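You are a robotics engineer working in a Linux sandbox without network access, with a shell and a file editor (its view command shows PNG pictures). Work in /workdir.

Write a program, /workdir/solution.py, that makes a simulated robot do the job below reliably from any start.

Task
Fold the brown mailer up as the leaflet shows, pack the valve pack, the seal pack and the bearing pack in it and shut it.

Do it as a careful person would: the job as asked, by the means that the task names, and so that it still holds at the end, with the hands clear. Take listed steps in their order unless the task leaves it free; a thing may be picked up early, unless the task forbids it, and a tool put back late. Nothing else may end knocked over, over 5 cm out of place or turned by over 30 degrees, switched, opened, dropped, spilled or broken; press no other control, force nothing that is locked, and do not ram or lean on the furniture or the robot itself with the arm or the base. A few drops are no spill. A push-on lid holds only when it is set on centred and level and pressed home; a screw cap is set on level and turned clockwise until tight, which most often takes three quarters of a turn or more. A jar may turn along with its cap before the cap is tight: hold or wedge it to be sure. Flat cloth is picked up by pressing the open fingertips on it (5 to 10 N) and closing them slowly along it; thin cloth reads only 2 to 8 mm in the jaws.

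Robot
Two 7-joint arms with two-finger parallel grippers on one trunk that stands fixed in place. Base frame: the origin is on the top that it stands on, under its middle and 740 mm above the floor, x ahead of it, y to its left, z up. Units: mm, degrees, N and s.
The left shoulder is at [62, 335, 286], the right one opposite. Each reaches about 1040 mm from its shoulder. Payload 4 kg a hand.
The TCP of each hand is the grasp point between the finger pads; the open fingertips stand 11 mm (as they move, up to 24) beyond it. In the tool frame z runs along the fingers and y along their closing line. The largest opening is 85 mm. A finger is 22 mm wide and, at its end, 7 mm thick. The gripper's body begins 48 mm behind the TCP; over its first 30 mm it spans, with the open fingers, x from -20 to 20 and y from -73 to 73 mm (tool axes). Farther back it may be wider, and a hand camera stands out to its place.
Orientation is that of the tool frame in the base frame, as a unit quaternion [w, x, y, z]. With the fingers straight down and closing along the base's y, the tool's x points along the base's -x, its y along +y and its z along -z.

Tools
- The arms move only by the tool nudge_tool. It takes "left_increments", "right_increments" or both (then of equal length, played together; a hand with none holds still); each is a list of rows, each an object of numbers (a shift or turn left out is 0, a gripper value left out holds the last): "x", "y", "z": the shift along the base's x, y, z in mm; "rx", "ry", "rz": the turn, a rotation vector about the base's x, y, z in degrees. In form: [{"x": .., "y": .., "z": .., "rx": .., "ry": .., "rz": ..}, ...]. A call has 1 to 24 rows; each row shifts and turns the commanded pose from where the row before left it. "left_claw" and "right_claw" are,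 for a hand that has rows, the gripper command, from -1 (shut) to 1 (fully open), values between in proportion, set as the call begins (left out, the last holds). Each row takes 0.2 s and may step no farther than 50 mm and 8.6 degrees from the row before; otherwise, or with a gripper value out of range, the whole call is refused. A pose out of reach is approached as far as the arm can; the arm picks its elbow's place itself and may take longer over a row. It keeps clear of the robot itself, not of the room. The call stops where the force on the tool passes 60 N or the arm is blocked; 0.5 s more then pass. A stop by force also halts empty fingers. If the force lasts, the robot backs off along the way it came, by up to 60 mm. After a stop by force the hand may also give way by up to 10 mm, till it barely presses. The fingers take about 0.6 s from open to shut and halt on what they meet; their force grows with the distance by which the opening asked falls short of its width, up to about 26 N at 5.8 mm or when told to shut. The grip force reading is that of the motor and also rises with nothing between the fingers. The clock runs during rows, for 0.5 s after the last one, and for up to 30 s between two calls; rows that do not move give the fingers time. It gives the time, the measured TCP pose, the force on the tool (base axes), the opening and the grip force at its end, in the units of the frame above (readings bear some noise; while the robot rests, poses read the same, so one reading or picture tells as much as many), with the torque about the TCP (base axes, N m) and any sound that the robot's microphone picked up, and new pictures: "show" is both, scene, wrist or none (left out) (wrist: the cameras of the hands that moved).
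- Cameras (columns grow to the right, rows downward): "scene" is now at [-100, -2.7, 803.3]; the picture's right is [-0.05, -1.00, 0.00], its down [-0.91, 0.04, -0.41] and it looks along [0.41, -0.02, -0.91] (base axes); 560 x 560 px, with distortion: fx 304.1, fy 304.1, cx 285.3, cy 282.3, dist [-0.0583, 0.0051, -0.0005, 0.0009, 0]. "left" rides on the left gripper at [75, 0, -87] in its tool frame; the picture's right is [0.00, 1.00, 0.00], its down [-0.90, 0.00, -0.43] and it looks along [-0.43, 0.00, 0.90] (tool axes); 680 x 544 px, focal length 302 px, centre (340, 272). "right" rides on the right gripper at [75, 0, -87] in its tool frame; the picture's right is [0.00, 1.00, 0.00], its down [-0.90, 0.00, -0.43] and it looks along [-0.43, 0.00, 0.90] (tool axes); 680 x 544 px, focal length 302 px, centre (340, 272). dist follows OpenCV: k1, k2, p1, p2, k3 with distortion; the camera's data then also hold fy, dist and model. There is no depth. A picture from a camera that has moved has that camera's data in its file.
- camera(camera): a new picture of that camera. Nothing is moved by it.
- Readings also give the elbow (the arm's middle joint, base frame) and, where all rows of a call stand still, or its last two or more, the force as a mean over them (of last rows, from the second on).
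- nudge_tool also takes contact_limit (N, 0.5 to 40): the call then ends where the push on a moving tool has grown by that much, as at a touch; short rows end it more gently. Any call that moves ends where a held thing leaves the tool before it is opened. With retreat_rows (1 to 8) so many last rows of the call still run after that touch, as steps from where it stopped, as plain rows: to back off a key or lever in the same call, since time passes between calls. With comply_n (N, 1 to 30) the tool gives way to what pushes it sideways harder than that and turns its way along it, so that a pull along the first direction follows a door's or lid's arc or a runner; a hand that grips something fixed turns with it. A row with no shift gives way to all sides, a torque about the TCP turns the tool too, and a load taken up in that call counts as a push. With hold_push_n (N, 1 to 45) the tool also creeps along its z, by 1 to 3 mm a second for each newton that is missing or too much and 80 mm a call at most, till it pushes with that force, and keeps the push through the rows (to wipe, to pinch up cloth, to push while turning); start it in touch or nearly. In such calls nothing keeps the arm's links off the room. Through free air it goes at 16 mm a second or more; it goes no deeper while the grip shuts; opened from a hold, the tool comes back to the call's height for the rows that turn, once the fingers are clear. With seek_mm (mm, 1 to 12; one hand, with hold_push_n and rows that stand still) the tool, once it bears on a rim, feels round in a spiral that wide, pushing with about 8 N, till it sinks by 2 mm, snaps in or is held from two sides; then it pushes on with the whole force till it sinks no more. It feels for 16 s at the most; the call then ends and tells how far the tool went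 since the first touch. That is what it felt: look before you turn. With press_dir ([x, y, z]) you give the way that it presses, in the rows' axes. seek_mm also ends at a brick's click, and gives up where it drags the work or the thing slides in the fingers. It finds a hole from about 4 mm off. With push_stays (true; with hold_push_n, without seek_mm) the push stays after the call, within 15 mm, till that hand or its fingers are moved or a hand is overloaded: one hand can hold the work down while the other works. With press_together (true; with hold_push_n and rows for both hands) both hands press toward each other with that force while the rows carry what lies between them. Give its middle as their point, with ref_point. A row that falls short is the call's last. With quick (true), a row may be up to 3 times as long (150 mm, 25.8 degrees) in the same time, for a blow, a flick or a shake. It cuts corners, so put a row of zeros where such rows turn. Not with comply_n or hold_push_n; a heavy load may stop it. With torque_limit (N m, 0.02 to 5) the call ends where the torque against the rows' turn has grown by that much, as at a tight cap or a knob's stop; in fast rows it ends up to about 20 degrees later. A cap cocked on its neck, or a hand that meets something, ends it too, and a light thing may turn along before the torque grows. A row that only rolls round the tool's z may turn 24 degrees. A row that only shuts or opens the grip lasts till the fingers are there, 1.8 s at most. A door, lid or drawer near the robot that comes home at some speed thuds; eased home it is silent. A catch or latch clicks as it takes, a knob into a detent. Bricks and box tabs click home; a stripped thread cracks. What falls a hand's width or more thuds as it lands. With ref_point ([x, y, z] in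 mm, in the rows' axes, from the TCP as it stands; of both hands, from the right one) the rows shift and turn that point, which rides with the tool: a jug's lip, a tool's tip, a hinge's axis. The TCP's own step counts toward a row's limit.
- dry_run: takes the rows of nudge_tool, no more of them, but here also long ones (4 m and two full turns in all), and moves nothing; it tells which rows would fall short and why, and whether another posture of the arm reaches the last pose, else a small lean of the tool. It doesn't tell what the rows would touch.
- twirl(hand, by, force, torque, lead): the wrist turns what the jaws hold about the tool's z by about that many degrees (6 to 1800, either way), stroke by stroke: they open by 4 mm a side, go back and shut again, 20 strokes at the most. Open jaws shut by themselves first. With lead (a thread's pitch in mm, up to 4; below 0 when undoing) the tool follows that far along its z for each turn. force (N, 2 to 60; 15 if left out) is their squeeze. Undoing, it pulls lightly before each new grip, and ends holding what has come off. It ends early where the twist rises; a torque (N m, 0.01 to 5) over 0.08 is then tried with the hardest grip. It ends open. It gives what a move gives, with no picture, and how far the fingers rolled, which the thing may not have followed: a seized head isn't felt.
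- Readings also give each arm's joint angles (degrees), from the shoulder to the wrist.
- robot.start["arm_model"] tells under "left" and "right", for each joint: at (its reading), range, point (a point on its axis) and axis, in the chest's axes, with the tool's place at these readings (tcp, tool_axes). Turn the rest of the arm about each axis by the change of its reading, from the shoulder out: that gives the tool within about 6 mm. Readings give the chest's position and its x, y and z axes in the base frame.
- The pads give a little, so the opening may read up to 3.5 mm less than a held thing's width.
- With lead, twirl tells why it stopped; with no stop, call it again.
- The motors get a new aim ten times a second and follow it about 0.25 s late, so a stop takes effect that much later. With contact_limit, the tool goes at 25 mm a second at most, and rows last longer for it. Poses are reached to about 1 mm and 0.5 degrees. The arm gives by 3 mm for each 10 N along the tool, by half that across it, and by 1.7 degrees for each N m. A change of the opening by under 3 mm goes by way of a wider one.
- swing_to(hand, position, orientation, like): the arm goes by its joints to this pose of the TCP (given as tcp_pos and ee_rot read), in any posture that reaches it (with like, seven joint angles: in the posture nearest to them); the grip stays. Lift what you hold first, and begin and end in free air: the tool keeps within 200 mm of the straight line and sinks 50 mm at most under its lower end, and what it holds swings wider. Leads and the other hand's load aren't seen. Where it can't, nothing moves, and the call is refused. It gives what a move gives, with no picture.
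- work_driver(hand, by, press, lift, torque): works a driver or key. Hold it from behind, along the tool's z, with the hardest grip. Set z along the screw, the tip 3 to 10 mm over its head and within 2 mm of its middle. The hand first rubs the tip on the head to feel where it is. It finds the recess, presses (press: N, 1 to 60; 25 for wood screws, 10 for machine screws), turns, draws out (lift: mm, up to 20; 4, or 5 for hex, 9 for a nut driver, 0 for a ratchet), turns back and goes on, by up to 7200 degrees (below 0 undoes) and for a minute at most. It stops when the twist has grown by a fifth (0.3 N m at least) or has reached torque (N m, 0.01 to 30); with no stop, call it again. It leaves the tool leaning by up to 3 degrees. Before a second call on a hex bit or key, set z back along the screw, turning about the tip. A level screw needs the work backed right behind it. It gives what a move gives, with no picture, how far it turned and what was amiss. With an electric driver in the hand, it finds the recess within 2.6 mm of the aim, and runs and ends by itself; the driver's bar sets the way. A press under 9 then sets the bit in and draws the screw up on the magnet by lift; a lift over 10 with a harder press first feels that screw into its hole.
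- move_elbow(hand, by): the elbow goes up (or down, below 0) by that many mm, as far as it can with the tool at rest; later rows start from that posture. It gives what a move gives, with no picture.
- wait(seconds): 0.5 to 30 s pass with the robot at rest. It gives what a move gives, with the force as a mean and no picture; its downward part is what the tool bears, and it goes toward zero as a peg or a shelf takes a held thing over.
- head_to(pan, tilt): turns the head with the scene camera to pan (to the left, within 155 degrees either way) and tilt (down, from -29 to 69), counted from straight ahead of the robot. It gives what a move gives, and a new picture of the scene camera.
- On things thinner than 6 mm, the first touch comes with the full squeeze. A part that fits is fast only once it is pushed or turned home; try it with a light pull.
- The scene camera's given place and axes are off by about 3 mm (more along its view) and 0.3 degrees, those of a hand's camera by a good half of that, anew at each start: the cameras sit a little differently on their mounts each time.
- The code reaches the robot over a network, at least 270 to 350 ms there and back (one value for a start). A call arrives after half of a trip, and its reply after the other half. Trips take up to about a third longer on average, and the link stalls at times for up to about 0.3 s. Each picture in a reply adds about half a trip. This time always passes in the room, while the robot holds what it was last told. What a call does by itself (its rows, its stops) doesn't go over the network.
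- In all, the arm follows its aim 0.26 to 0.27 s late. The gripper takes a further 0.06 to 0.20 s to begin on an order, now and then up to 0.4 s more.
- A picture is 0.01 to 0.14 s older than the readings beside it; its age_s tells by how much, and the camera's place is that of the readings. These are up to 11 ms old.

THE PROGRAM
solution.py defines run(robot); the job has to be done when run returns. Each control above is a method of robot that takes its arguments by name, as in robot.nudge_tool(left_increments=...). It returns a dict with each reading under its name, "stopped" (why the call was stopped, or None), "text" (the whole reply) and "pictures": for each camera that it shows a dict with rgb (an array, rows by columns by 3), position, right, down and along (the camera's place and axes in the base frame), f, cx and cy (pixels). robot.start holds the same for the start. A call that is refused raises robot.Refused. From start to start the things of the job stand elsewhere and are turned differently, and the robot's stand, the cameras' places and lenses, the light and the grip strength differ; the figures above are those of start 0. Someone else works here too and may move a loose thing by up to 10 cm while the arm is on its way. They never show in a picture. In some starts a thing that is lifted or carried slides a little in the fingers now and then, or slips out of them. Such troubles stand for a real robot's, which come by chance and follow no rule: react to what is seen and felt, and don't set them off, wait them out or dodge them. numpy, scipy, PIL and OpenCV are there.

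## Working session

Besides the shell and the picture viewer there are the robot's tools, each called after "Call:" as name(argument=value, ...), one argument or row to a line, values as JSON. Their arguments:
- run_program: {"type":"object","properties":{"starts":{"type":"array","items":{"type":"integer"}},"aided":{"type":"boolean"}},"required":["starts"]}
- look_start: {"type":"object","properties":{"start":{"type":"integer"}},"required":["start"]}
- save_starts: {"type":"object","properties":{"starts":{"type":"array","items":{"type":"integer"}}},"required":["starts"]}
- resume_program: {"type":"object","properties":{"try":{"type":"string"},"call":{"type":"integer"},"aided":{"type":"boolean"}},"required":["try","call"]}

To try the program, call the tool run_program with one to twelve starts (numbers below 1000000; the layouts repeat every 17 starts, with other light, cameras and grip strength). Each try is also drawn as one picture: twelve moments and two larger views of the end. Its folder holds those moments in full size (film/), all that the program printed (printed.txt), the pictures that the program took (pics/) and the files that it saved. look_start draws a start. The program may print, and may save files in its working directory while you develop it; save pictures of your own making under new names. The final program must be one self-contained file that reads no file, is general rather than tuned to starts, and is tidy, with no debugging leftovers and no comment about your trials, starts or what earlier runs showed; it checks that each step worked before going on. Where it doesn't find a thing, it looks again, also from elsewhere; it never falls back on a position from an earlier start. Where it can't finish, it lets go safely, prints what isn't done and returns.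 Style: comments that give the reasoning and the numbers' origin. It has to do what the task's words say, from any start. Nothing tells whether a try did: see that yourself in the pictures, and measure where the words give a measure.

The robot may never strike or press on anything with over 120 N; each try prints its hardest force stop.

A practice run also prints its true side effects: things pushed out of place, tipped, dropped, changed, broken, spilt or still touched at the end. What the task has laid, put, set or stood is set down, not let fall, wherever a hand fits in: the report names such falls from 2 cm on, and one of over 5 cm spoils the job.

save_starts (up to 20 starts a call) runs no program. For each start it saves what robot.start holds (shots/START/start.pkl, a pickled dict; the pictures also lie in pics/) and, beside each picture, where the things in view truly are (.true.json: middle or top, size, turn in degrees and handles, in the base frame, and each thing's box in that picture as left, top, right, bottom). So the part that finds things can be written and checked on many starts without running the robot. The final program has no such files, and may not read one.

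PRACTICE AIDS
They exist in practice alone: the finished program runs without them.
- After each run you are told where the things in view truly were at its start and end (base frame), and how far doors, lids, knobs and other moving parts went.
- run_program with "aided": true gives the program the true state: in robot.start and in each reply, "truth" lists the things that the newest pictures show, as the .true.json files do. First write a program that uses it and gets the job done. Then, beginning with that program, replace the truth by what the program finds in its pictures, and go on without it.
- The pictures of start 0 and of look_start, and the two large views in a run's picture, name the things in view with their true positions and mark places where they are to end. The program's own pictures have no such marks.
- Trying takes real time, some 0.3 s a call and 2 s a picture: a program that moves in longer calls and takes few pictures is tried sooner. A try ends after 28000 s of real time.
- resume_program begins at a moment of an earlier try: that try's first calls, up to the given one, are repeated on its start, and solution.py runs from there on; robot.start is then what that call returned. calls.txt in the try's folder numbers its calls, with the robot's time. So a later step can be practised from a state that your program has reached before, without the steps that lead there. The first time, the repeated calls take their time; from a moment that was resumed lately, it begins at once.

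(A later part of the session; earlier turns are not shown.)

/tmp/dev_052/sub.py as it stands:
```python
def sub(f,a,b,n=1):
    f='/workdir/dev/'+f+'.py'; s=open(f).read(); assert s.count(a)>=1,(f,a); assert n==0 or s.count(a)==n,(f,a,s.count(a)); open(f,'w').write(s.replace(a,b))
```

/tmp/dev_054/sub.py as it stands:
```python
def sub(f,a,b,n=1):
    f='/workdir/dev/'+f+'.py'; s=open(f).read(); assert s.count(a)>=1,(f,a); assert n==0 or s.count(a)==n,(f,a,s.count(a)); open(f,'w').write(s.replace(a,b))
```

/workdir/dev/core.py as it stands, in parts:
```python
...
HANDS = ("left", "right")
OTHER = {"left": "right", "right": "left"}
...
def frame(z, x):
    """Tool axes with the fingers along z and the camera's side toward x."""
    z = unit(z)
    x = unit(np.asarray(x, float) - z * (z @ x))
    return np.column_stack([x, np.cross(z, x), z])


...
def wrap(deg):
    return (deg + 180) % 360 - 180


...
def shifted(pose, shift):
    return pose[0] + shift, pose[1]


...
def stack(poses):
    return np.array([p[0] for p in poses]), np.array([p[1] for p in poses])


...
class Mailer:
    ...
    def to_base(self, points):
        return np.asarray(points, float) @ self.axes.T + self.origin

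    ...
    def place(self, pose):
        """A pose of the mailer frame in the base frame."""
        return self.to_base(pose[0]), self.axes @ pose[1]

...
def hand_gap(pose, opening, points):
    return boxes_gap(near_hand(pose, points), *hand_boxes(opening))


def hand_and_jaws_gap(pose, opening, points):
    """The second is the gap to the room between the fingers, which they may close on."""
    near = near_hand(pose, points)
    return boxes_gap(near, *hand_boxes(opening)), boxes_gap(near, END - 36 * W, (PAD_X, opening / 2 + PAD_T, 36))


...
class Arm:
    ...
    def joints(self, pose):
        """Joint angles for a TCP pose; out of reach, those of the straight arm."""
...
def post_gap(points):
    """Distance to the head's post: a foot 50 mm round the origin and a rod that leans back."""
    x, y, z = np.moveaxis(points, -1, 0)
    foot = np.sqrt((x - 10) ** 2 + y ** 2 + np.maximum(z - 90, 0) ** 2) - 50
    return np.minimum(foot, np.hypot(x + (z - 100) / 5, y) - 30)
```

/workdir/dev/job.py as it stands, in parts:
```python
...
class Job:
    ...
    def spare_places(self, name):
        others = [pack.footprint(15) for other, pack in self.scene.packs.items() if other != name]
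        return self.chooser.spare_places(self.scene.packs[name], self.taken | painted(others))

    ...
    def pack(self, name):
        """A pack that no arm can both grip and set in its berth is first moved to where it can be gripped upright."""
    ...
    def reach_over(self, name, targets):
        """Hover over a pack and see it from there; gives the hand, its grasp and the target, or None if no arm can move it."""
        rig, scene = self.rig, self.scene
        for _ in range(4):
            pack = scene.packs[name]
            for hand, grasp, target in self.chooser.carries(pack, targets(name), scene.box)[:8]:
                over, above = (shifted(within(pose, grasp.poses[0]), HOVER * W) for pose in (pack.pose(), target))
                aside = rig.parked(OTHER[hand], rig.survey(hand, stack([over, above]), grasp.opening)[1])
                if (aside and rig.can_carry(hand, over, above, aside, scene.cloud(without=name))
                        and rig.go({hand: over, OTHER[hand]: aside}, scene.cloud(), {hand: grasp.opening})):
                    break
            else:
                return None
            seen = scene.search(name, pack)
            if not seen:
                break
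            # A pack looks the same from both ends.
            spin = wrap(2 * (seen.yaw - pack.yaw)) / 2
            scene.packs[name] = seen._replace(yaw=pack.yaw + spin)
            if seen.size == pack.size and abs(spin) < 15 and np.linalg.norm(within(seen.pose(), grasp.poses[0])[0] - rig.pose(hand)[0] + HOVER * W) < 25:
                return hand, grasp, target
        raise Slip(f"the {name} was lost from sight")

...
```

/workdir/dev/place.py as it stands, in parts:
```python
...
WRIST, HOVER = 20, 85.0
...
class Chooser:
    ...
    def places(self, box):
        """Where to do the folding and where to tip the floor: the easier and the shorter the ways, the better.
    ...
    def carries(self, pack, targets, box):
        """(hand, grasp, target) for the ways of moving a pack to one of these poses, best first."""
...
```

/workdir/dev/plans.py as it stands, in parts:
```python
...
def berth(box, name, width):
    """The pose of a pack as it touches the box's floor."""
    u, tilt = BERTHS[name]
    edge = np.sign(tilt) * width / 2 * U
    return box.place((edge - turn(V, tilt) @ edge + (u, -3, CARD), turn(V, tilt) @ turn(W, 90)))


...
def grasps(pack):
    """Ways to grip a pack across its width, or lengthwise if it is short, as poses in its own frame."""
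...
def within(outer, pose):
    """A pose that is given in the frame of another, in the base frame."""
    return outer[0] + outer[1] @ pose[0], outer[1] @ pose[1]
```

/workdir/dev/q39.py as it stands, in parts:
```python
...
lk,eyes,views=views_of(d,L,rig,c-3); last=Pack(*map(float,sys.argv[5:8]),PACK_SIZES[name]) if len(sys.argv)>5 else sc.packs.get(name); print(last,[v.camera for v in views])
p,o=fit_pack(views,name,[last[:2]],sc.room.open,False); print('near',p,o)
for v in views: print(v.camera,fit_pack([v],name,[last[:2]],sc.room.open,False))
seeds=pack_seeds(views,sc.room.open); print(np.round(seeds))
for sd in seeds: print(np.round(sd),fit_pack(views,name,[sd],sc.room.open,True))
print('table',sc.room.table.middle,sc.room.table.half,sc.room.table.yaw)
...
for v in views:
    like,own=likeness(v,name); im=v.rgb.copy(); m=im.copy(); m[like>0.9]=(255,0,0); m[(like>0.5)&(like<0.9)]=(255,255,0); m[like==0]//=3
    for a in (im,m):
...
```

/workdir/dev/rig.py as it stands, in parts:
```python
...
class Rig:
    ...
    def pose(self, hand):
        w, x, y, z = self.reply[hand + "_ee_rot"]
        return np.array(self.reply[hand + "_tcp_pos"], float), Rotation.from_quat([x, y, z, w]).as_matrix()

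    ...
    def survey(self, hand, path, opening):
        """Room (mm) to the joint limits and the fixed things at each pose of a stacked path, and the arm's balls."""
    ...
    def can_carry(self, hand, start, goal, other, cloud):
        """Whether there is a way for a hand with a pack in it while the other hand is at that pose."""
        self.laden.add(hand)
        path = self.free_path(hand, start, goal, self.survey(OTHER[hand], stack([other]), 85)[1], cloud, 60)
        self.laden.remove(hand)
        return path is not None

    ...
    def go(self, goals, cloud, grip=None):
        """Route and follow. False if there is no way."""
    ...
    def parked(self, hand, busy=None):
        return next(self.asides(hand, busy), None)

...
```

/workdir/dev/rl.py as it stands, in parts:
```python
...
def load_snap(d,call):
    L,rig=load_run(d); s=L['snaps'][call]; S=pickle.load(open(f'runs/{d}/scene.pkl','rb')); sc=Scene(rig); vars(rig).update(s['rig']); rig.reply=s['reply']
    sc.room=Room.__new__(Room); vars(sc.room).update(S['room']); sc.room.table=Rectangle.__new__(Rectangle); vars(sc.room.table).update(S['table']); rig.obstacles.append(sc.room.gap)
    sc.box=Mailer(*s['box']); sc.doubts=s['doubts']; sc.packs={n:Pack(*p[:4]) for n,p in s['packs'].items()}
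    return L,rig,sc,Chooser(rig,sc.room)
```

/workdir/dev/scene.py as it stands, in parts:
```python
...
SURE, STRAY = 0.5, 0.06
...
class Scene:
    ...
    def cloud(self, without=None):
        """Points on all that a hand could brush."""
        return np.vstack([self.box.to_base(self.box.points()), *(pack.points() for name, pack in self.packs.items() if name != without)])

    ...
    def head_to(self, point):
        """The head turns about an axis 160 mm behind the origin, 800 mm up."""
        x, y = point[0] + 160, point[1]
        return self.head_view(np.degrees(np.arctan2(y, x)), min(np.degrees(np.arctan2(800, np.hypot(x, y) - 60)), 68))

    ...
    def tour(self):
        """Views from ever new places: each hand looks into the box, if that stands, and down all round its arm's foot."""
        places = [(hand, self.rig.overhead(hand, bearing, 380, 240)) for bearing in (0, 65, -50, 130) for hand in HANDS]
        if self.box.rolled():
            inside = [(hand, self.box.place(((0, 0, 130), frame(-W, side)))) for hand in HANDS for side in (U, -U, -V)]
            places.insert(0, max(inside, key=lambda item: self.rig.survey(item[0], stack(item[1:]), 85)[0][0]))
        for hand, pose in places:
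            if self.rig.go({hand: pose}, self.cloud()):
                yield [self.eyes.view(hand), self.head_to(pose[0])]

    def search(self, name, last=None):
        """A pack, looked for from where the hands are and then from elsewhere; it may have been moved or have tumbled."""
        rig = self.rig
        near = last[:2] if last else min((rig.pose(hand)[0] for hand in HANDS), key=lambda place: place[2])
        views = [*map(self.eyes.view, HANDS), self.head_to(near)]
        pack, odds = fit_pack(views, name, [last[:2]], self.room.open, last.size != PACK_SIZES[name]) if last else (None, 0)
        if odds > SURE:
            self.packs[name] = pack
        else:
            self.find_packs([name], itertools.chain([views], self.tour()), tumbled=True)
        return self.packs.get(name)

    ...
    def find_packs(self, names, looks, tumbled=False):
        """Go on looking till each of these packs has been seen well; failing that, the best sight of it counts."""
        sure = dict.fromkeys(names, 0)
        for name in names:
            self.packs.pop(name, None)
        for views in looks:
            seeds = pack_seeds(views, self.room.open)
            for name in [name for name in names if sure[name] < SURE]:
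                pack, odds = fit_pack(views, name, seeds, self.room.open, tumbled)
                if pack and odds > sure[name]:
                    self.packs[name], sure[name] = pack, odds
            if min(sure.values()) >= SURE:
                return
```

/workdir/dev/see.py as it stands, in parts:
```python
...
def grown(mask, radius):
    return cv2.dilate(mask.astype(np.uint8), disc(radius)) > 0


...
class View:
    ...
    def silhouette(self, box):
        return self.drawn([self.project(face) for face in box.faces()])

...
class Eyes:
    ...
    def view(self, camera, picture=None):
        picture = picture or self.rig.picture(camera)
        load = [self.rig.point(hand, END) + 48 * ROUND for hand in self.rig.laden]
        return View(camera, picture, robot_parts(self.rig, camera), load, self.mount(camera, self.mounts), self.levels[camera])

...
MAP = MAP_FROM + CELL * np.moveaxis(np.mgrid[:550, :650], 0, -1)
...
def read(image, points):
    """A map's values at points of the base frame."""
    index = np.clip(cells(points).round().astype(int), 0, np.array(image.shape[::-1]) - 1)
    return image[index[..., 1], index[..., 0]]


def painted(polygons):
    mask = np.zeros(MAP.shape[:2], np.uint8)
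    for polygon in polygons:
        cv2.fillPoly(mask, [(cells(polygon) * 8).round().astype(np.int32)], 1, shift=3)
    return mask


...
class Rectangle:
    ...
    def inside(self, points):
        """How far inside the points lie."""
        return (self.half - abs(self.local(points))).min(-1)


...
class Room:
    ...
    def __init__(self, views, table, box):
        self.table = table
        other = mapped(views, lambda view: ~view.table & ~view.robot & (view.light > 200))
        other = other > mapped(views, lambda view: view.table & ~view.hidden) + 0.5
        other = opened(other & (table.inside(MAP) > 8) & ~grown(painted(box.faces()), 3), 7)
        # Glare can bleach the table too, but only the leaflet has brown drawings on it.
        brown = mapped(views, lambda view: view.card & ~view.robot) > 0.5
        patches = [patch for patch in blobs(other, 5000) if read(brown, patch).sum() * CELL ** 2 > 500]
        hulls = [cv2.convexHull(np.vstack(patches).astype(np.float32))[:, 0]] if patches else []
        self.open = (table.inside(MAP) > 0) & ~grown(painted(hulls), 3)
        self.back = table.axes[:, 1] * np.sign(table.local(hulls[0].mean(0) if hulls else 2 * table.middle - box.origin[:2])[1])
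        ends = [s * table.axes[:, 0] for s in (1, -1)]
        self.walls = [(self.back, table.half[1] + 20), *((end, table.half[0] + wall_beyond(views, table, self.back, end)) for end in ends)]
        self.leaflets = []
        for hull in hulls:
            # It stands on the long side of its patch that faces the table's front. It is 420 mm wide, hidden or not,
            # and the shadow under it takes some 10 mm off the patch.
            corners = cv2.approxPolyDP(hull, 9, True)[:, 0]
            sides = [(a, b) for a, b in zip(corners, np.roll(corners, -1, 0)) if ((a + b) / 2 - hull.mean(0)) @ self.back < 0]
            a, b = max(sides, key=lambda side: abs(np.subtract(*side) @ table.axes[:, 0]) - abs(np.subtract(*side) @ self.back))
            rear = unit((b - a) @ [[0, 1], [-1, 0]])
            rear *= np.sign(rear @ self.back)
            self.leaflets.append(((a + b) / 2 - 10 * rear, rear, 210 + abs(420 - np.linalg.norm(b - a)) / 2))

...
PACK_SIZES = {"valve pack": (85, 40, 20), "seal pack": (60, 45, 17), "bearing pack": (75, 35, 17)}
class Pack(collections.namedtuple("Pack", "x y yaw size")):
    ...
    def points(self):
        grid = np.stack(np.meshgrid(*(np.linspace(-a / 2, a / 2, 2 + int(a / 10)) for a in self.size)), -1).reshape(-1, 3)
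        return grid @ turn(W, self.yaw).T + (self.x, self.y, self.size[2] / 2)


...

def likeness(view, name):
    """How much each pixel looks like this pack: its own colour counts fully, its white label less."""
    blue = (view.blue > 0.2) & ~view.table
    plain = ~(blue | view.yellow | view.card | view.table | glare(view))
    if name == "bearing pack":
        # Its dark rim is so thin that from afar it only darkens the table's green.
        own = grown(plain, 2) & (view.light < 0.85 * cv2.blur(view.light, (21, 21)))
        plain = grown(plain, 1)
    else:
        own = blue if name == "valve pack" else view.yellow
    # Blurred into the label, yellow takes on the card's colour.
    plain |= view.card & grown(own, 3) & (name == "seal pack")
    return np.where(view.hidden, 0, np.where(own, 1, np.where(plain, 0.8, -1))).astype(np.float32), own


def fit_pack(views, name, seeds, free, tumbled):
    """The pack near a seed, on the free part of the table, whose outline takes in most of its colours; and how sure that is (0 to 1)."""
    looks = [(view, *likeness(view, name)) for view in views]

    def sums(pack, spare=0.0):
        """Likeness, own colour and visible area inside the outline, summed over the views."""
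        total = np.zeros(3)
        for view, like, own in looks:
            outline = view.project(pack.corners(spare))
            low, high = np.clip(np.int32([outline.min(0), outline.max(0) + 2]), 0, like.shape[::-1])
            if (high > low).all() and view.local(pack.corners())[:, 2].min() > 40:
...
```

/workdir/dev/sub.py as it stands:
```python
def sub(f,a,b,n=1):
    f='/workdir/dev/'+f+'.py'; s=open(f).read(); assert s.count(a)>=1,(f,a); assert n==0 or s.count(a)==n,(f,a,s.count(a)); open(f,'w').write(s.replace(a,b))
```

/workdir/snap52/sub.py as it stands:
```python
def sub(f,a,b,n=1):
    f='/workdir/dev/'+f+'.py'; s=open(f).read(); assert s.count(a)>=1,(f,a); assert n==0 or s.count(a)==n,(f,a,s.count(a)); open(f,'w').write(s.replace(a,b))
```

```bash
cd /workdir; sed -n '/^carry seal pack berths/,$p' runs/064_start162/log.txt | cut -c1-200 | head -70
```

```text
carry seal pack berths [352 610s]
  no arm can move it
carry seal pack spare_places [352 610s]
    [353 615s] r[-388.  155.   98.] F[-0.3  0.3  0.1] w85.1 l[ 241. -103.  267.] F[ 0.1 -0.4 -0.3] w0.0
  search [356 618s] 3 seal pack [ 185. -384.   94.] (60, 45, 17) true None
  grasp right (60,) lean(-0,-30,-v)@[0. 3. 2.] to [ 284. -564.    0.]
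    [357 619s] r[-383.  152.   41.] F[ 0.3  0.4 -0.1] w85.1
    [358 621s] r[-384.  152.   13.] F[0.3 0.1 0.4] w85.1
    [359 624s] r[-385.  159.    2.] F[ 0.  -0.3 -0.1] w59.4
    [360 625s] r[-385.  161.   87.] F[-0.6  0.8  0.1] w59.4
    [361 627s] r[-566.   59.   87.] F[-0.2 -0.4 -0.5] w59.4
    [362 629s] r[-565.   58.   70.] F[ 0.1  0.  -0.6] w59.4
    [363 633s] r[-565.   58.    2.] F[0.6 1.  0.8] w59.4 stopped in row 15 (right hand): the force on the tool changed by as much as was asked; the commanded pose now 
    [364 636s] r[-553.   47.   90.] F[-0.8  0.4 -0.6] w70.6
carry seal pack berths [364 636s]
    [365 639s] r[-565.   55.   96.] F[-0.   0.2  0.2] w71.2 l[ 241. -104.  266.] F[ 1.1  0.9 -0.4] w0.0
  search [368 641s] 3 seal pack [ 284. -566.  133.] (60, 45, 17) true None
  grasp right (45,) lean(-15,-0,-u)@[1. 0. 4.] to [348.  55.  11.]
    [369 643s] r[-568.   57.   38.] F[ 0.2 -1.2  0. ] w71.2
    [370 645s] r[-569.   57.   11.] F[ 0.7 -0.4  0.5] w71.2
    [371 647s] r[-567.   58.    4.] F[-0.2  0.2  0.8] w44.2
    [372 648s] r[-568.   59.   90.] F[-0.7 -0.1 -1.2] w44.2
    [373 654s] r[54. -1. 99.] F[-0.6 -0.2 -1.2] w44.2
    elbow [374 656s] right 49 -> 9 1.6s tool 0.8 
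  look[377 658s] (345,-0,90) shift 0 edges 334 stray 0.037 n2 cpu 0.4 
    [378 660s] r[55. -3. 81.] F[-1.1  0.3 -0.7] w44.2
    [379 664s] r[54. -3. 14.] F[-0.2  0.4  1.1] w44.2 stopped in row 16 (right hand): the force on the tool changed by as much as was asked; the commanded pose now 
    [380 666s] r[ 45. -10.  98.] F[-0.8 -0.5 -0.9] w55.5
carry bearing pack berths [380 666s]
  no arm can move it
carry bearing pack spare_places [380 666s]
  no arm can move it
    [384 676s] r[  0.   1. 110.] F[-0.7 -0.4  0.1] w55.5
    [387 683s] l[330. -93. 216.] F[-0.3  0.4 -0.4] w0.0
    [390 690s] r[-328.  -99.  220.] F[ 0.   0.  -0.4] w55.5
    [393 696s] l[675. 128. 216.] F[ 0.  -0.1  0.2] w0.0
    [396 703s] r[-675.  122.  217.] F[ 0.  -0.2  0. ] w55.5
    elbow [397 704s] right 66 -> 67 1.1s tool 0.1 
    [400 712s] l[ 38.  40. 217.] F[-0.1  0.4 -0.1] w0.0
    elbow [402 715s] right 67 -> 67 0.0s tool 0.0 
    [403 721s] l[ 242. -103.  265.] F[-0.7 -0.2 -0.6] w0.0 r[-39.  38. 228.] F[ 1.7 -0.3  4.5] w63.4
    [405 725s] r[-41.  35. 244.] F[-3.8 -0.5  8.6] w84.1
stand_back [405 725s]
    [406 728s] l[ 242. -103.  264.] F[0.1 0.8 0.2] w0.0 r[-241. -108.  282.] F[ 0.4 -0.7  0. ] w85.3
```

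```bash
cd /workdir; grep -n "seal\|!!" runs/064_start163/log.txt | cut -c1-170 | head -40
```

```text
5:  seal pack [246. 155.  -4.] (60, 45, 17) true None
22:carry seal pack spare_places [30 97s]
25:  search [37 110s] 6 seal pack [243. 156.  -2.] (60, 45, 17) true None
28:  search [44 123s] 6 seal pack [244. 156.  -4.] (60, 45, 17) true None
31:  search [51 135s] 6 seal pack [244. 156.  -4.] (60, 45, 17) true None
34:  search [58 148s] 6 seal pack [243. 155.  -4.] (60, 45, 17) true None
35:  !! Slip the seal pack was lost from sight [58 148s]
37:carry seal pack spare_places [61 150s]
40:  search [68 163s] 6 seal pack [244. 156.  -4.] (60, 45, 17) true None
43:  search [75 176s] 6 seal pack [244. 156.  -6.] (60, 45, 17) true None
46:  search [82 188s] 6 seal pack [243. 156.  -4.] (60, 45, 17) true None
49:  search [89 199s] 6 seal pack [243. 156.  -5.] (60, 45, 17) true None
50:  !! Slip the seal pack was lost from sight [89 199s]
52:carry seal pack spare_places [92 202s]
55:  search [99 215s] 6 seal pack [244. 156.  -4.] (60, 45, 17) true None
58:  search [106 227s] 6 seal pack [244. 156.  -6.] (60, 45, 17) true None
61:  search [113 239s] 6 seal pack [244. 156.  -4.] (60, 45, 17) true None
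64:  search [120 251s] 6 seal pack [243. 155.  -4.] (60, 45, 17) true None
65:  !! Slip the seal pack was lost from sight [120 251s]
80:carry seal pack spare_places [141 296s]
88:  search [153 323s] 9 seal pack [ 90. 247. 108.] (60, 45, 17) true None
97:  search [164 344s] 3 seal pack [ 92. 248. 109.] (60, 45, 17) true None
99:  search [168 349s] 3 seal pack [ 92. 248. 109.] (60, 45, 17) true None
101:  search [172 354s] 3 seal pack [ 92. 248. 109.] (60, 45, 17) true None
102:  !! Slip the seal pack was lost from sight [172 354s]
104:carry seal pack spare_places [175 356s]
106:  search [179 363s] 3 seal pack [ 92. 248. 109.] (60, 45, 17) true None
108:  search [183 368s] 3 seal pack [ 92. 248. 109.] (60, 45, 17) true None
110:  search [187 373s] 3 seal pack [ 92. 248. 109.] (60, 45, 17) true None
112:  search [191 379s] 3 seal pack [ 92. 248. 108.] (60, 45, 17) true None
113:  !! Slip the seal pack was lost from sight [191 379s]
115:carry seal pack spare_places [194 381s]
117:  search [198 391s] 3 seal pack [ 92. 248. 108.] (60, 45, 17) true None
119:  search [202 396s] 3 seal pack [ 92. 248. 108.] (60, 45, 17) true None
121:  search [206 401s] 3 seal pack [ 92. 248. 109.] (60, 45, 17) true None
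123:  search [210 406s] 3 seal pack [ 92. 248. 109.] (60, 45, 17) true None
124:  !! Slip the seal pack was lost from sight [210 406s]
179:  !! Slip stopped in row 1 (left hand): the arm was blocked (arm near the robot's body); the commanded pose is now the measured one [278 521s]
180:  !! Slip stopped in row 1 (left hand): the arm was blocked (arm near the robot's body); the commanded pose is now the measured one [278 521s]
184:  !! flipped [282 525s] left [116.1  43.   42.2 135.9  66.9 -10.  -33.7]
```

```bash
cd /workdir; sed -n '20,30p;64,112p' runs/064_start163/log.txt | cut -c1-170; sed -n '172,192p' runs/064_start163/log.txt | cut -c1-200; tail -22 runs/064_start163/log.txt | head -14 | cut -c1-170
```

```text
    [27 94s] l[-531.  257.   93.] F[-0.2  0.  -1.2] w50.3
  look[30 97s] (187,-154,275) shift 1 edges 442 stray 0.036 n2 cpu 0.4 
carry seal pack spare_places [30 97s]
    [31 102s] l[-303.   89.   97.] F[-0.1  0.2 -0.4] w71.2 r[110. 254. 279.] F[ 0.3 -0.7  0.1] w85.3
    [35 108s] l[-459.  297.  224.] F[0.5 0.6 0.5] w71.2
  search [37 110s] 6 seal pack [243. 156.  -2.] (60, 45, 17) true None
    [38 115s] l[-304.   87.   97.] F[-1.  -0.   0.8] w71.2 r[109. 254. 280.] F[0.3 1.1 0. ] w85.3
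    [42 121s] l[-459.  296.  224.] F[0.8 0.3 0.3] w71.2
  search [44 123s] 6 seal pack [244. 156.  -4.] (60, 45, 17) true None
    [45 127s] l[-303.   86.   96.] F[0.1 0.1 0.5] w71.2 r[109. 254. 279.] F[-0.1  0.2  0.1] w85.3
    [49 133s] l[-459.  296.  225.] F[-0.3  0.2 -0.7] w71.2
  search [120 251s] 6 seal pack [243. 155.  -4.] (60, 45, 17) true None
  !! Slip the seal pack was lost from sight [120 251s]
  look[123 254s] (187,-154,275) shift 0 edges 448 stray 0.027 n2 cpu 0.5 
swing [123 254s]
    [124 268s] r[171. 210.  13.] F[ 0.4  0.1 -0.2] w0.0 l[-48.  89.  61.] F[-0.5 -0.5 -0.2] w0.0
    swing [125 270s] right [  -8.   35.  -16.  123.   22.   24. -110.] [  4.  34.   1. 124.  -2.  23. -87.] 2.2s tool 0.4 
    elbow [126 272s] left 51 -> 51 1.3s tool 0.0 
    [127 274s] l[  0. -39.  19.] F[-0.3  0.3  0.7] w0.0
    elbow [128 275s] left 67 -> 56 1.3s tool 0.6 
  way[128 275s] 2 right lean(-0,-0,+u)@[170. 210.  14.] hold lean(-0,-22,-v)@[  0. -40.   8.]
  look[131 276s] (187,-155,275) shift 1 edges 149 stray 0.051 n2 cpu 0.5 
    [132 279s] l[  0. -41.   8.] F[-0.6  0.5 -0.1] w0.0
    [133 281s] l[  0. -40.   7.] F[-0.6  0.5  9.3] w0.0
  look[136 282s] (187,-154,275) shift 0 edges 142 stray 0.045 n2 cpu 0.4 
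    [138 295s] r[171. 211.  13.] F[-0.5 -0.3  1.1] w0.0
  look[141 296s] (112,-116,369) shift 37 edges 178 stray 0.016 n2 cpu 0.4 
carry seal pack spare_places [141 296s]
    elbow [141 296s] right 66 -> 66 0.0s tool 0.0 
    [142 301s] l[ 28. -47.  17.] F[ 0.3  0.5 -1.1] w0.0
    elbow [142 301s] left 61 -> 61 0.0s tool 0.0 
    [143 307s] r[ 315. -173.  266.] F[0.2 0.2 0.2] w0.0 l[176. 229.  90.] F[-1.   0.6  0.2] w71.0
    [144 309s] l[172. 248.  97.] F[0.1 0.1 0.3] w71.0
    [148 315s] l[391. 392. 223.] F[-1.   0.5  0.9] w71.0
    [151 320s] r[ 294. -260.  215.] F[ 0.3 -0.1 -0.2] w0.0
  search [153 323s] 9 seal pack [ 90. 247. 108.] (60, 45, 17) true None
    [154 328s] r[242. 161. 194.] F[-0.6  0.5 -0.1] w71.1 l[386. 302. 275.] F[ 0.8 -0.2  0.4] w71.0
    elbow [155 330s] right 78 -> 63 1.4s tool 0.5 
    [156 331s] r[206. 231. 189.] F[ 0.1 -0.3  0.5] w71.1
    elbow [157 332s] right 82 -> 77 1.4s tool 0.8 
    [158 335s] r[182. 269. 183.] F[ 0.2 -0.3  0.8] w71.1
    elbow [159 336s] right 94 -> 73 1.5s tool 0.2 
    swing [160 338s] right [ 29.  31. -24. 114. -70.  30. -20.] [ 47.  28.   1. 115. -78.  42. -16.] 2.1s tool 0.7 
    [161 340s] r[ 35. 357.  97.] F[ 0.9 -0.  -0.9] w71.1
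  search [164 344s] 3 seal pack [ 92. 248. 109.] (60, 45, 17) true None
    [165 346s] r[ 35. 360.  98.] F[-0.4  0.7  1. ] w71.1 l[388. 302. 275.] F[ 0.2 -0.3 -0.3] w71.0
  search [168 349s] 3 seal pack [ 92. 248. 109.] (60, 45, 17) true None
    [169 351s] r[ 37. 358.  99.] F[-0.1  0.5  0.1] w71.1 l[388. 301. 274.] F[-0.1 -0.2  0.5] w71.0
  search [172 354s] 3 seal pack [ 92. 248. 109.] (60, 45, 17) true None
  !! Slip the seal pack was lost from sight [172 354s]
  look[175 356s] (111,-116,369) shift 1 edges 271 stray 0.041 n2 cpu 0.3 
carry seal pack spare_places [175 356s]
    [176 360s] r[ 36. 359.  98.] F[ 1.1  0.6 -0.4] w71.1 l[387. 302. 275.] F[-0.1  0.1 -0.2] w71.0
  search [179 363s] 3 seal pack [ 92. 248. 109.] (60, 45, 17) true None
    [180 366s] r[ 35. 359.  98.] F[1.  0.2 0. ] w71.1 l[387. 302. 274.] F[-0.7  0.  -0.4] w71.0
  search [183 368s] 3 seal pack [ 92. 248. 109.] (60, 45, 17) true None
    [184 371s] r[ 36. 359.  99.] F[ 0.1 -0.5  0.3] w71.1 l[386. 302. 275.] F[-0.3  0.2  0.4] w71.0
  search [187 373s] 3 seal pack [ 92. 248. 109.] (60, 45, 17) true None
    [188 376s] r[ 35. 359.  97.] F[ 1.3 -0.1 -0.3] w71.1 l[388. 302. 274.] F[-0.5 -0.6  0.7] w71.0
  search [191 379s] 3 seal pack [ 92. 248. 108.] (60, 45, 17) true None
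    [269 510s] l[-81. 150.  57.] F[-0.   0.2 -0.1] w0.3
    [270 511s] l[-81. 149.  18.] F[ 0.1 -0.4  0.2] w0.3
    elbow [272 514s] left 101 -> 103 2.4s tool 0.0 
  look[275 515s] (360,-36,420) shift 1 edges 196 stray 0.022 n2 cpu 0.6 front=81
    [276 518s] l[-80. 150.   7.] F[-0.  -0.1 -0.3] w0.3
    [277 520s] l[-80. 150.   3.] F[ 0.8  2.2 20.3] w0.3
    [278 521s] r[-30. -72.  36.] F[-0.4  0.1 -0.3] w2.9 stopped in row 1 (left hand): the arm was blocked (arm near the robot's body); the commanded pose is now the m
  !! Slip stopped in row 1 (left hand): the arm was blocked (arm near the robot's body); the commanded pose is now the measured one [278 521s]
  !! Slip stopped in row 1 (left hand): the arm was blocked (arm near the robot's body); the commanded pose is now the measured one [278 521s]
    [279 523s] r[-30. -72.  38.] F[-0.9  0.1  0.5] w37.8 stopped in row 3 (left hand): the arm was blocked (hand on something outside); the commanded pose is now the m
  look[282 525s] (360,-36,420) shift 0 edges 188 stray 0.021 n4 cpu 1.1 front=63 back=-0
haul [282 525s]
  !! flipped [282 525s] left [116.1  43.   42.2 135.9  66.9 -10.  -33.7]
    [283 532s] l[-80. 152.  15.] F[-0.3 -0.2  0.1] w0.3
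    elbow [285 535s] left 116 -> 109 2.7s tool 0.0 
    [286 537s] l[-86. 121.  49.] F[0.3 0.1 0.4] w0.3
    elbow [287 539s] left 95 -> 32 2.0s tool 0.1 
    swing [288 541s] left [ 95.  31.  13. 133.  84.  15. -47.] [ 86.  30.   2. 132.  86.  21. -49.] 1.7s tool 0.3 
    [289 543s] l[-80. 151. 267.] F[-0.8 -0.7  0.2] w0.3
    [290 550s] r[-30. -82.  88.] F[-0.9  0.  -0.9] w71.9 l[268.  57. 266.] F[0.1 0.2 0.4] w0.3
    [291 551s] l[282.  60. 266.] F[0.3 0.4 0.1] w0.3
  search [682 1211s] 3 seal pack [ 91. 249. 109.] (60, 45, 17) true None
    [683 1214s] l[247. 249.  98.] F[ 0.1 -0.4  0.5] w71.4 r[-239. -108.  266.] F[-0.2  0.1  0.3] w27.3
  search [686 1216s] 3 seal pack [ 91. 249. 109.] (60, 45, 17) true None
    [687 1219s] l[245. 249.  98.] F[ 0.2  0.5 -0.5] w71.4 r[-238. -109.  266.] F[-0.6  0.5  0.1] w27.3
  search [690 1221s] 3 seal pack [ 91. 249. 109.] (60, 45, 17) true None
    [691 1224s] l[246. 250.  97.] F[-0.8  0.2 -0.7] w71.4 r[-239. -108.  267.] F[ 0.2 -0.4  0.4] w27.3
  search [694 1226s] 3 seal pack [ 91. 249. 109.] (60, 45, 17) true None
  !! Slip the seal pack was lost from sight [694 1226s]
carry seal pack berths [694 1226s]
  no arm can move it
carry seal pack spare_places [694 1226s]
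    [695 1229s] l[245. 249.  98.] F[ 0.1  0.  -0.1] w71.4 r[-240. -109.  266.] F[-0.7 -0.2  0.3] w27.3
  search [698 1232s] 3 seal pack [ 91. 249. 110.] (60, 45, 17) true None
    [699 1234s] l[245. 250.  98.] F[ 0.6 -0.3  0.2] w71.4 r[-239. -108.  266.] F[ 0.2  0.5 -0.1] w27.3
```

```bash
cd /workdir; sed -n '/def carries/,/def spare_places/p' dev/place.py; sed -n '/def spare_places/,/^$/p' dev/place.py; sed -n '/^HOVER/,$p' dev/plans.py | head -70
```

```text
    def carries(self, pack, targets, box):
        """(hand, grasp, target) for the ways of moving a pack to one of these poses, best first."""
        walls, options = box.to_base(box.points(without=["floor"])), []
        targets = [(rank, (place, axes @ turn(W, spin))) for rank, (place, axes) in enumerate(targets) for spin in (0, 180)]
        for hand, grasp, (rank, target) in itertools.product(HANDS, grasps(pack), targets):
            take, down = within(pack.pose(), grasp.poses[0]), within(target, grasp.poses[0])
            paths = [stack([shifted(pose, HOVER * W), pose]) for pose in (take, down)]
            room = min(self.rig.survey(hand, path, grasp.opening)[0].min() for path in paths)
            if room > 0 and hand_gap(down, grasp.jaws[0] + 10, walls) > -1 and hand_gap(take, grasp.opening, walls) > -1:
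                joints = [self.rig.arms[hand].joints(pose) for pose in (take, down)]
                options.append((min(room, 30) - grasp.cost - abs(joints[0] - joints[1]).max() / 20 - rank, hand, grasp, target))
        return [option[1:] for option in sorted(options, key=lambda option: -option[0])]

    def spare_places(self, pack, taken):
    def spare_places(self, pack, taken):
        """Poses on the table, well clear of the taken cells, where a hand can grip the pack upright: near it, and rather in front."""
        places = MAP[::8, ::8].reshape(-1, 2)
        places = places[(self.room.table.inside(places) > 70) & (read(cv2.distanceTransform(1 - taken, cv2.DIST_L2, 5), places) * CELL > 60)]
        found = []
        for x, y in sorted(places, key=lambda place: np.hypot(*(place - pack[:2])) + max(120 - place[0], 0)):
            for hand, arm in self.rig.arms.items():
                out = unit((x, y, 0) - arm.shoulder * (1, 1, 0))
                pose = np.array([x, y, 0]), frame(W, out)
                if self.rig.survey(hand, stack([put(pose[0] + w * W, frame(-W, out)) for w in (90, 8)]), 70)[0].min() > 25:
                    found.append(pose)
            if len(found) > 9:
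                break
        return found
```

```bash
cd /workdir; python3 dev/q39.py 064_start163 123 34 seal 244 156 -4 2>&1 | cut -c1-200
```

```text
Pack(x=244.0, y=156.0, yaw=-4.0, size=(60, 45, 17)) ['left', 'right', 'scene']
near Pack(x=245.0, y=158.5, yaw=-6, size=(60, 45, 17)) 0.303890345859591
left (None, np.float64(0.28560228685356503))
right (Pack(x=244.5, y=156.0, yaw=-12, size=(60, 45, 17)), np.float64(0.5719203159293156))
scene (Pack(x=247.5, y=156.0, yaw=-2, size=(60, 45, 17)), np.float64(0.7222905544199489))
[[ -42.  158.]
 [ 256.  157.]
 [  54.  525.]
 [ 714.  -66.]
 [ 249.  130.]
 [ 565.   12.]
 [ 717.  -11.]
 [ 378.  396.]
 [ 721. -608.]
 [ 260. -446.]
 [ -19.  544.]]
[-42. 158.] (None, 0)
[256. 157.] (Pack(x=np.float64(245.08080808080808), y=np.float64(158.37373737373738), yaw=-6, size=(60, 45, 17)), np.float64(0.3077723915524343))
[ 54. 525.] (None, 0)
[714. -66.] (None, 0)
[249. 130.] (Pack(x=np.float64(245.11855670103094), y=np.float64(158.02061855670104), yaw=175.0, size=(60, 45, 17)), np.float64(0.3165982989560874))
[565.  12.] (None, 0)
[717. -11.] (None, 0)
[378. 396.] (None, 0)
[ 721. -608.] (None, 0)
[ 260. -446.] (None, 0)
[-19. 544.] (None, 0)
table [ 328.01 -158.43] [705.55 401.93] 89.81810760498047
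```

View /workdir/pics/m.png

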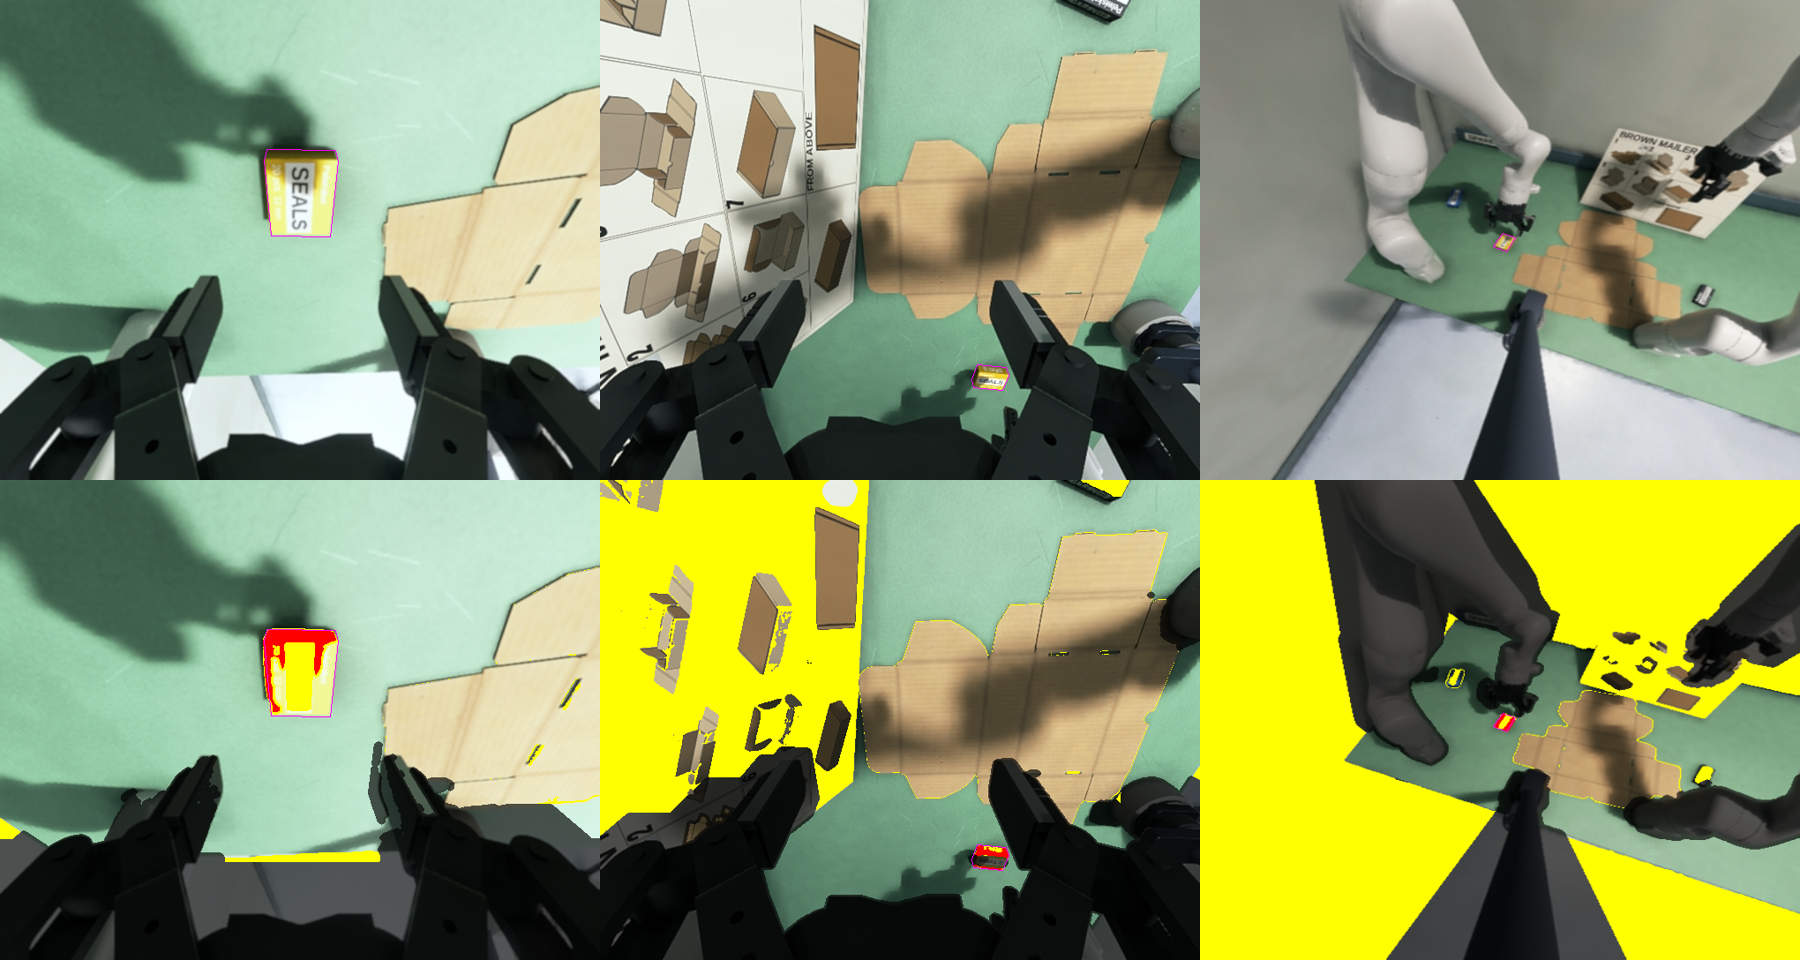

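```bash
cd /workdir; grep -n "bearing\|^places" runs/064_start162/log.txt | cut -c1-150 | head; grep -n -A22 "^def grasps" dev/plans.py; grep -n -A14 "^def berth" dev/plans.py; cat > dev/q55.py <<'E'
os_=__import__('os'); os_.environ['PARTS']='core rig see scene plans place job'
exec(open('/workdir/dev/rl.py').read())
d,c,name=sys.argv[1],int(sys.argv[2]),sys.argv[3]+' pack'
L,rig,sc,ch=load_snap(d,c); pack=sc.packs[name]; print(pack,sc.box.x,sc.box.y,sc.box.yaw,{h:rig.pose(h)[0] for h in HANDS})
T=[berth(sc.box,name,pack.size[1])]
opts=ch.carries(pack,T,sc.box); print(len(opts))
for hand,grasp,target in opts[:8]:
    over, above = (shifted(within(pose, grasp.poses[0]), HOVER * W) for pose in (pack.pose(), target))
    aside = rig.parked(OTHER[hand], rig.survey(hand, stack([over, above]), grasp.opening)[1])
    print(hand,grasp.cost,bool(aside),aside and rig.can_carry(hand, over, above, aside, sc.cloud(without=name)))
taken=L['snaps']['taken']; sp=ch.spare_places(pack,taken); print([p[0][:2].round() for p in sp]); print(len(ch.carries(pack,sp,sc.box)))
for hand in HANDS:
    for g in grasps(pack):
        take=within(pack.pose(),g.poses[0]); r=rig.survey(hand,stack([shifted(take,HOVER*W),take]),g.opening)[0]
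        if r.min()>-15: print(hand,g.jaws,g.cost,r.round(),rig.arms[hand].joints(take).round(),round(hand_gap(take,g.opening,sc.box.to_base(sc.box.points(without=['floor'])))))
E
python3 dev/q55.py 064_start162 380 bearing 2>&1 | cut -c1-220 | head -40
```

```text
4:  bearing pack [ 11.  -7. 197.] (75, 35, 17) true None
5:places [155.  -6. 109.] [345   0  90] [390.  -0.  90.] cpu 15
6:carry bearing pack spare_places [9 25s]
9:carry bearing pack spare_places [12 50s]
12:carry bearing pack spare_places [15 53s]
324:carry bearing pack berths [380 666s]
326:carry bearing pack spare_places [380 666s]
514:def grasps(pack):
515-    """Ways to grip a pack across its width, or lengthwise if it is short, as poses in its own frame."""
516-    length, width, height = pack.size
517-    plans = []
518-    for (across, spin), tilt, camera in itertools.product(((width, 0), (length, 90)), (0, 15, -15, 30, -30, 45, -45), (U, -U)):
519-        axes = turn(W, spin) @ turn(V, tilt) @ frame(-W, camera)
520-        pose = put((0, 0, max(height - 11, 1 + PAD_X * sin(abs(tilt)))), axes, reach(across) * W)
521-        if across < 65:
522-            plans.append(Plan([pose], min(across + 26, 85), abs(tilt) / 3 + spin / 30, jaws=(across,)))
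523-    return plans
524-
525-
526-def within(outer, pose):
527-    """A pose that is given in the frame of another, in the base frame."""
528-    return outer[0] + outer[1] @ pose[0], outer[1] @ pose[1]
501:def berth(box, name, width):
502-    """The pose of a pack as it touches the box's floor."""
503-    u, tilt = BERTHS[name]
504-    edge = np.sign(tilt) * width / 2 * U
505-    return box.place((edge - turn(V, tilt) @ edge + (u, -3, CARD), turn(V, tilt) @ turn(W, 90)))
506-
507-
508-def stowed(pack, box):
509-    """Whether a pack lies in the box, clear of where the wings and the tuck flap go down."""
510-    u, v, _ = box.from_base(pack.corners()).T
511-    return abs(u).max() < 90 and -54 < v.min() and v.max() < 70
512-
513-
514-def grasps(pack):
515-    """Ways to grip a pack across its width, or lengthwise if it is short, as poses in its own frame."""
Pack(x=np.float64(10.714285714285715), y=np.float64(-7.442857142857143), yaw=197.0, size=(75, 35, 17)) 344.9321438414651 -0.11866512229194387 89.7023312283781 {'left': array([450.2, 240. , 289.6]), 'right': array([360.1,
0
[array([ 284., -564.]), array([ 252., -596.]), array([ 188., -628.]), array([ 284., -596.]), array([ 220., -628.]), array([ 124., -660.]), array([ 252., -628.]), array([ 156., -660.]), array([ 188., -660.]), array([ 284.
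0
```

```bash
cd /workdir; cat > /tmp/ed.py <<'E'
exec(open('dev/sub.py').read())
sub('job','''            scene.packs[name] = seen._replace(yaw=pack.yaw + spin)
            if seen.size == pack.size and abs(spin) < 15 and np.linalg.norm(within(seen.pose(), grasp.poses[0])[0] - rig.pose(hand)[0] + HOVER * W) < 25:
''','''            seen = scene.packs[name] = seen._replace(yaw=pack.yaw + spin)
            off = within(seen.pose(), grasp.poses[0])[0] + HOVER * W - rig.pose(hand)[0]
            if seen.size == pack.size and abs(spin) < 15 and np.linalg.norm(off) < 25:
''')
sub('see','''def likeness(view, name):''','''def likeness(view, name, box):''')
sub('see','''    # Blurred into the label, yellow takes on the card's colour.
    plain |= view.card & grown(own, 3) & (name == "seal pack")
''','''    if name == "seal pack":
        # Blurred into the label or bleached by the light, yellow takes on the card's colour.
        plain |= view.card & (grown(own, 3) | ~grown(view.silhouette(box), 5))
''')
sub('see','''def fit_pack(views, name, seeds, free, tumbled):''','''def fit_pack(views, name, seeds, free, box, tumbled):''')
sub('see','''likeness(view, name)) for view''','''likeness(view, name, box)) for view''')
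sub('see','''        self.open = (table.inside(MAP) > 0) & ~grown(painted(hulls), 3)
''','''        self.open = (table.inside(MAP) > 0) & ~grown(painted(hulls), 3) & (post_gap(np.dstack([MAP, 0 * MAP[..., 0]])) > -10)
''')
sub('scene','''        pack, odds = fit_pack(views, name, [last[:2]], self.room.open, last.size != PACK_SIZES[name]) if last else (None, 0)
        if odds > SURE:
''','''        pack, odds = fit_pack(views, name, [last[:2]], self.room.open, self.box, last.size != PACK_SIZES[name]) if last else (None, 0)
        # A poor sight will do if it bears out the last one.
        if pack and (odds > SURE or np.hypot(pack.x - last.x, pack.y - last.y) < 8 and abs(wrap(2 * (pack.yaw - last.yaw))) < 20):
''')
sub('scene','''seeds, self.room.open, tumbled)''','''seeds, self.room.open, self.box, tumbled)''')
sub('scene','''            inside = [(hand, self.box.place(((0, 0, 130), frame(-W, side)))) for hand in HANDS for side in (U, -U, -V)]
            places.insert(0, max(inside, key=lambda item: self.rig.survey(item[0], stack(item[1:]), 85)[0][0]))
        for hand, pose in places:
            if self.rig.go({hand: pose}, self.cloud()):
                yield [self.eyes.view(hand), self.head_to(pose[0])]
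''','''            inside = [(hand, self.box.place(((0, -28, 140), frame(-W, side)))) for hand in HANDS for side in (U, -U, -V)]
            places.insert(0, max(inside, key=lambda item: self.rig.survey(item[0], stack(item[1:]), 85)[0][0]))
        for hand, pose in places:
            # The open lid stands 250 mm high.
            while min(hand_and_jaws_gap(pose, 85, self.cloud())) < 12:
                pose = shifted(pose, 25 * W)
            with contextlib.suppress(Slip):
                if self.rig.go({hand: pose}, self.cloud()):
                    yield [self.eyes.view(hand), self.head_to(pose[0])]
''')
E
python3 /tmp/ed.py; sed -i 's/sc.room.open,False/sc.room.open,sc.box,False/g; s/sc.room.open,True/sc.room.open,sc.box,True/; s/likeness(v,name)/likeness(v,name,sc.box)/' dev/q39.py; python3 dev/q39.py 064_start163 123 34 seal 244 156 -4 2>&1 | cut -c1-200 | grep -v None | head -5;  python3 dev/q39.py 063_start134 166 60 seal 317 -118 -1 2>&1 | cut -c1-200 | grep -v None | head -5; grep -l "find_packs\|pack_seeds" dev/[qv]*.py; cat dev/q41.py
```

```text
Pack(x=244.0, y=156.0, yaw=-4.0, size=(60, 45, 17)) ['left', 'right', 'scene']
near Pack(x=245.0, y=157.0, yaw=-4, size=(60, 45, 17)) 0.6287155086121621
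left (Pack(x=245.0, y=157.0, yaw=-4, size=(60, 45, 17)), np.float64(0.6327903496937566))
right (Pack(x=244.5, y=156.0, yaw=-12, size=(60, 45, 17)), np.float64(0.5751912940159003))
scene (Pack(x=247.5, y=156.0, yaw=-2, size=(60, 45, 17)), np.float64(0.7222905544199489))
Pack(x=317.0, y=-118.0, yaw=-1.0, size=(60, 45, 17)) ['left', 'right', 'scene']
near Pack(x=315.0, y=-117.5, yaw=-2, size=(60, 45, 17)) 0.7899328453012664
left (Pack(x=315.0, y=-117.5, yaw=-2, size=(60, 45, 17)), np.float64(0.8182020463461472))
right (Pack(x=315.0, y=-117.5, yaw=-2, size=(60, 45, 17)), np.float64(0.7260315051735158))
scene (Pack(x=320.0, y=-118.0, yaw=2, size=(60, 45, 17)), np.float64(0.6430253543150619))
dev/q39.py
dev/v3.py
# posture of one arm over calls: RUN hand from to
exec(open('/workdir/dev/rl.py').read())
d,h,a,b=sys.argv[1],sys.argv[2],int(sys.argv[3]),int(sys.argv[4])
L,rig=load_run(d); L,rig,sc,ch=load_snap(d,min(k for k in L['snaps'] if k!='taken')); arm=rig.arms[h]
for c,n,k,x in L['replies']:
    if a<=c<=b and h+'_elbow' in x and n!='head_to':
        rig.reply=x; q=arm.joints(rig.pose(h))
        print(c,n[:6],len(k.get(h+'_increments',[])) or k.get('by',''),'tcp',np.round(x[h+'_tcp_pos']),'elb',np.round(x[h+'_elbow']),arm.elbow(q).round(),np.round(x[h+'_joint angles']),q.round(),sc.room.gap(rig.joint_places(h)).round()[3],[l[:150] for l in x['text'].split('\n') if 'reach' in l or 'elbow went' in l or 'blocked' in l][:1] if not os.environ.get('Q') else '')
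```

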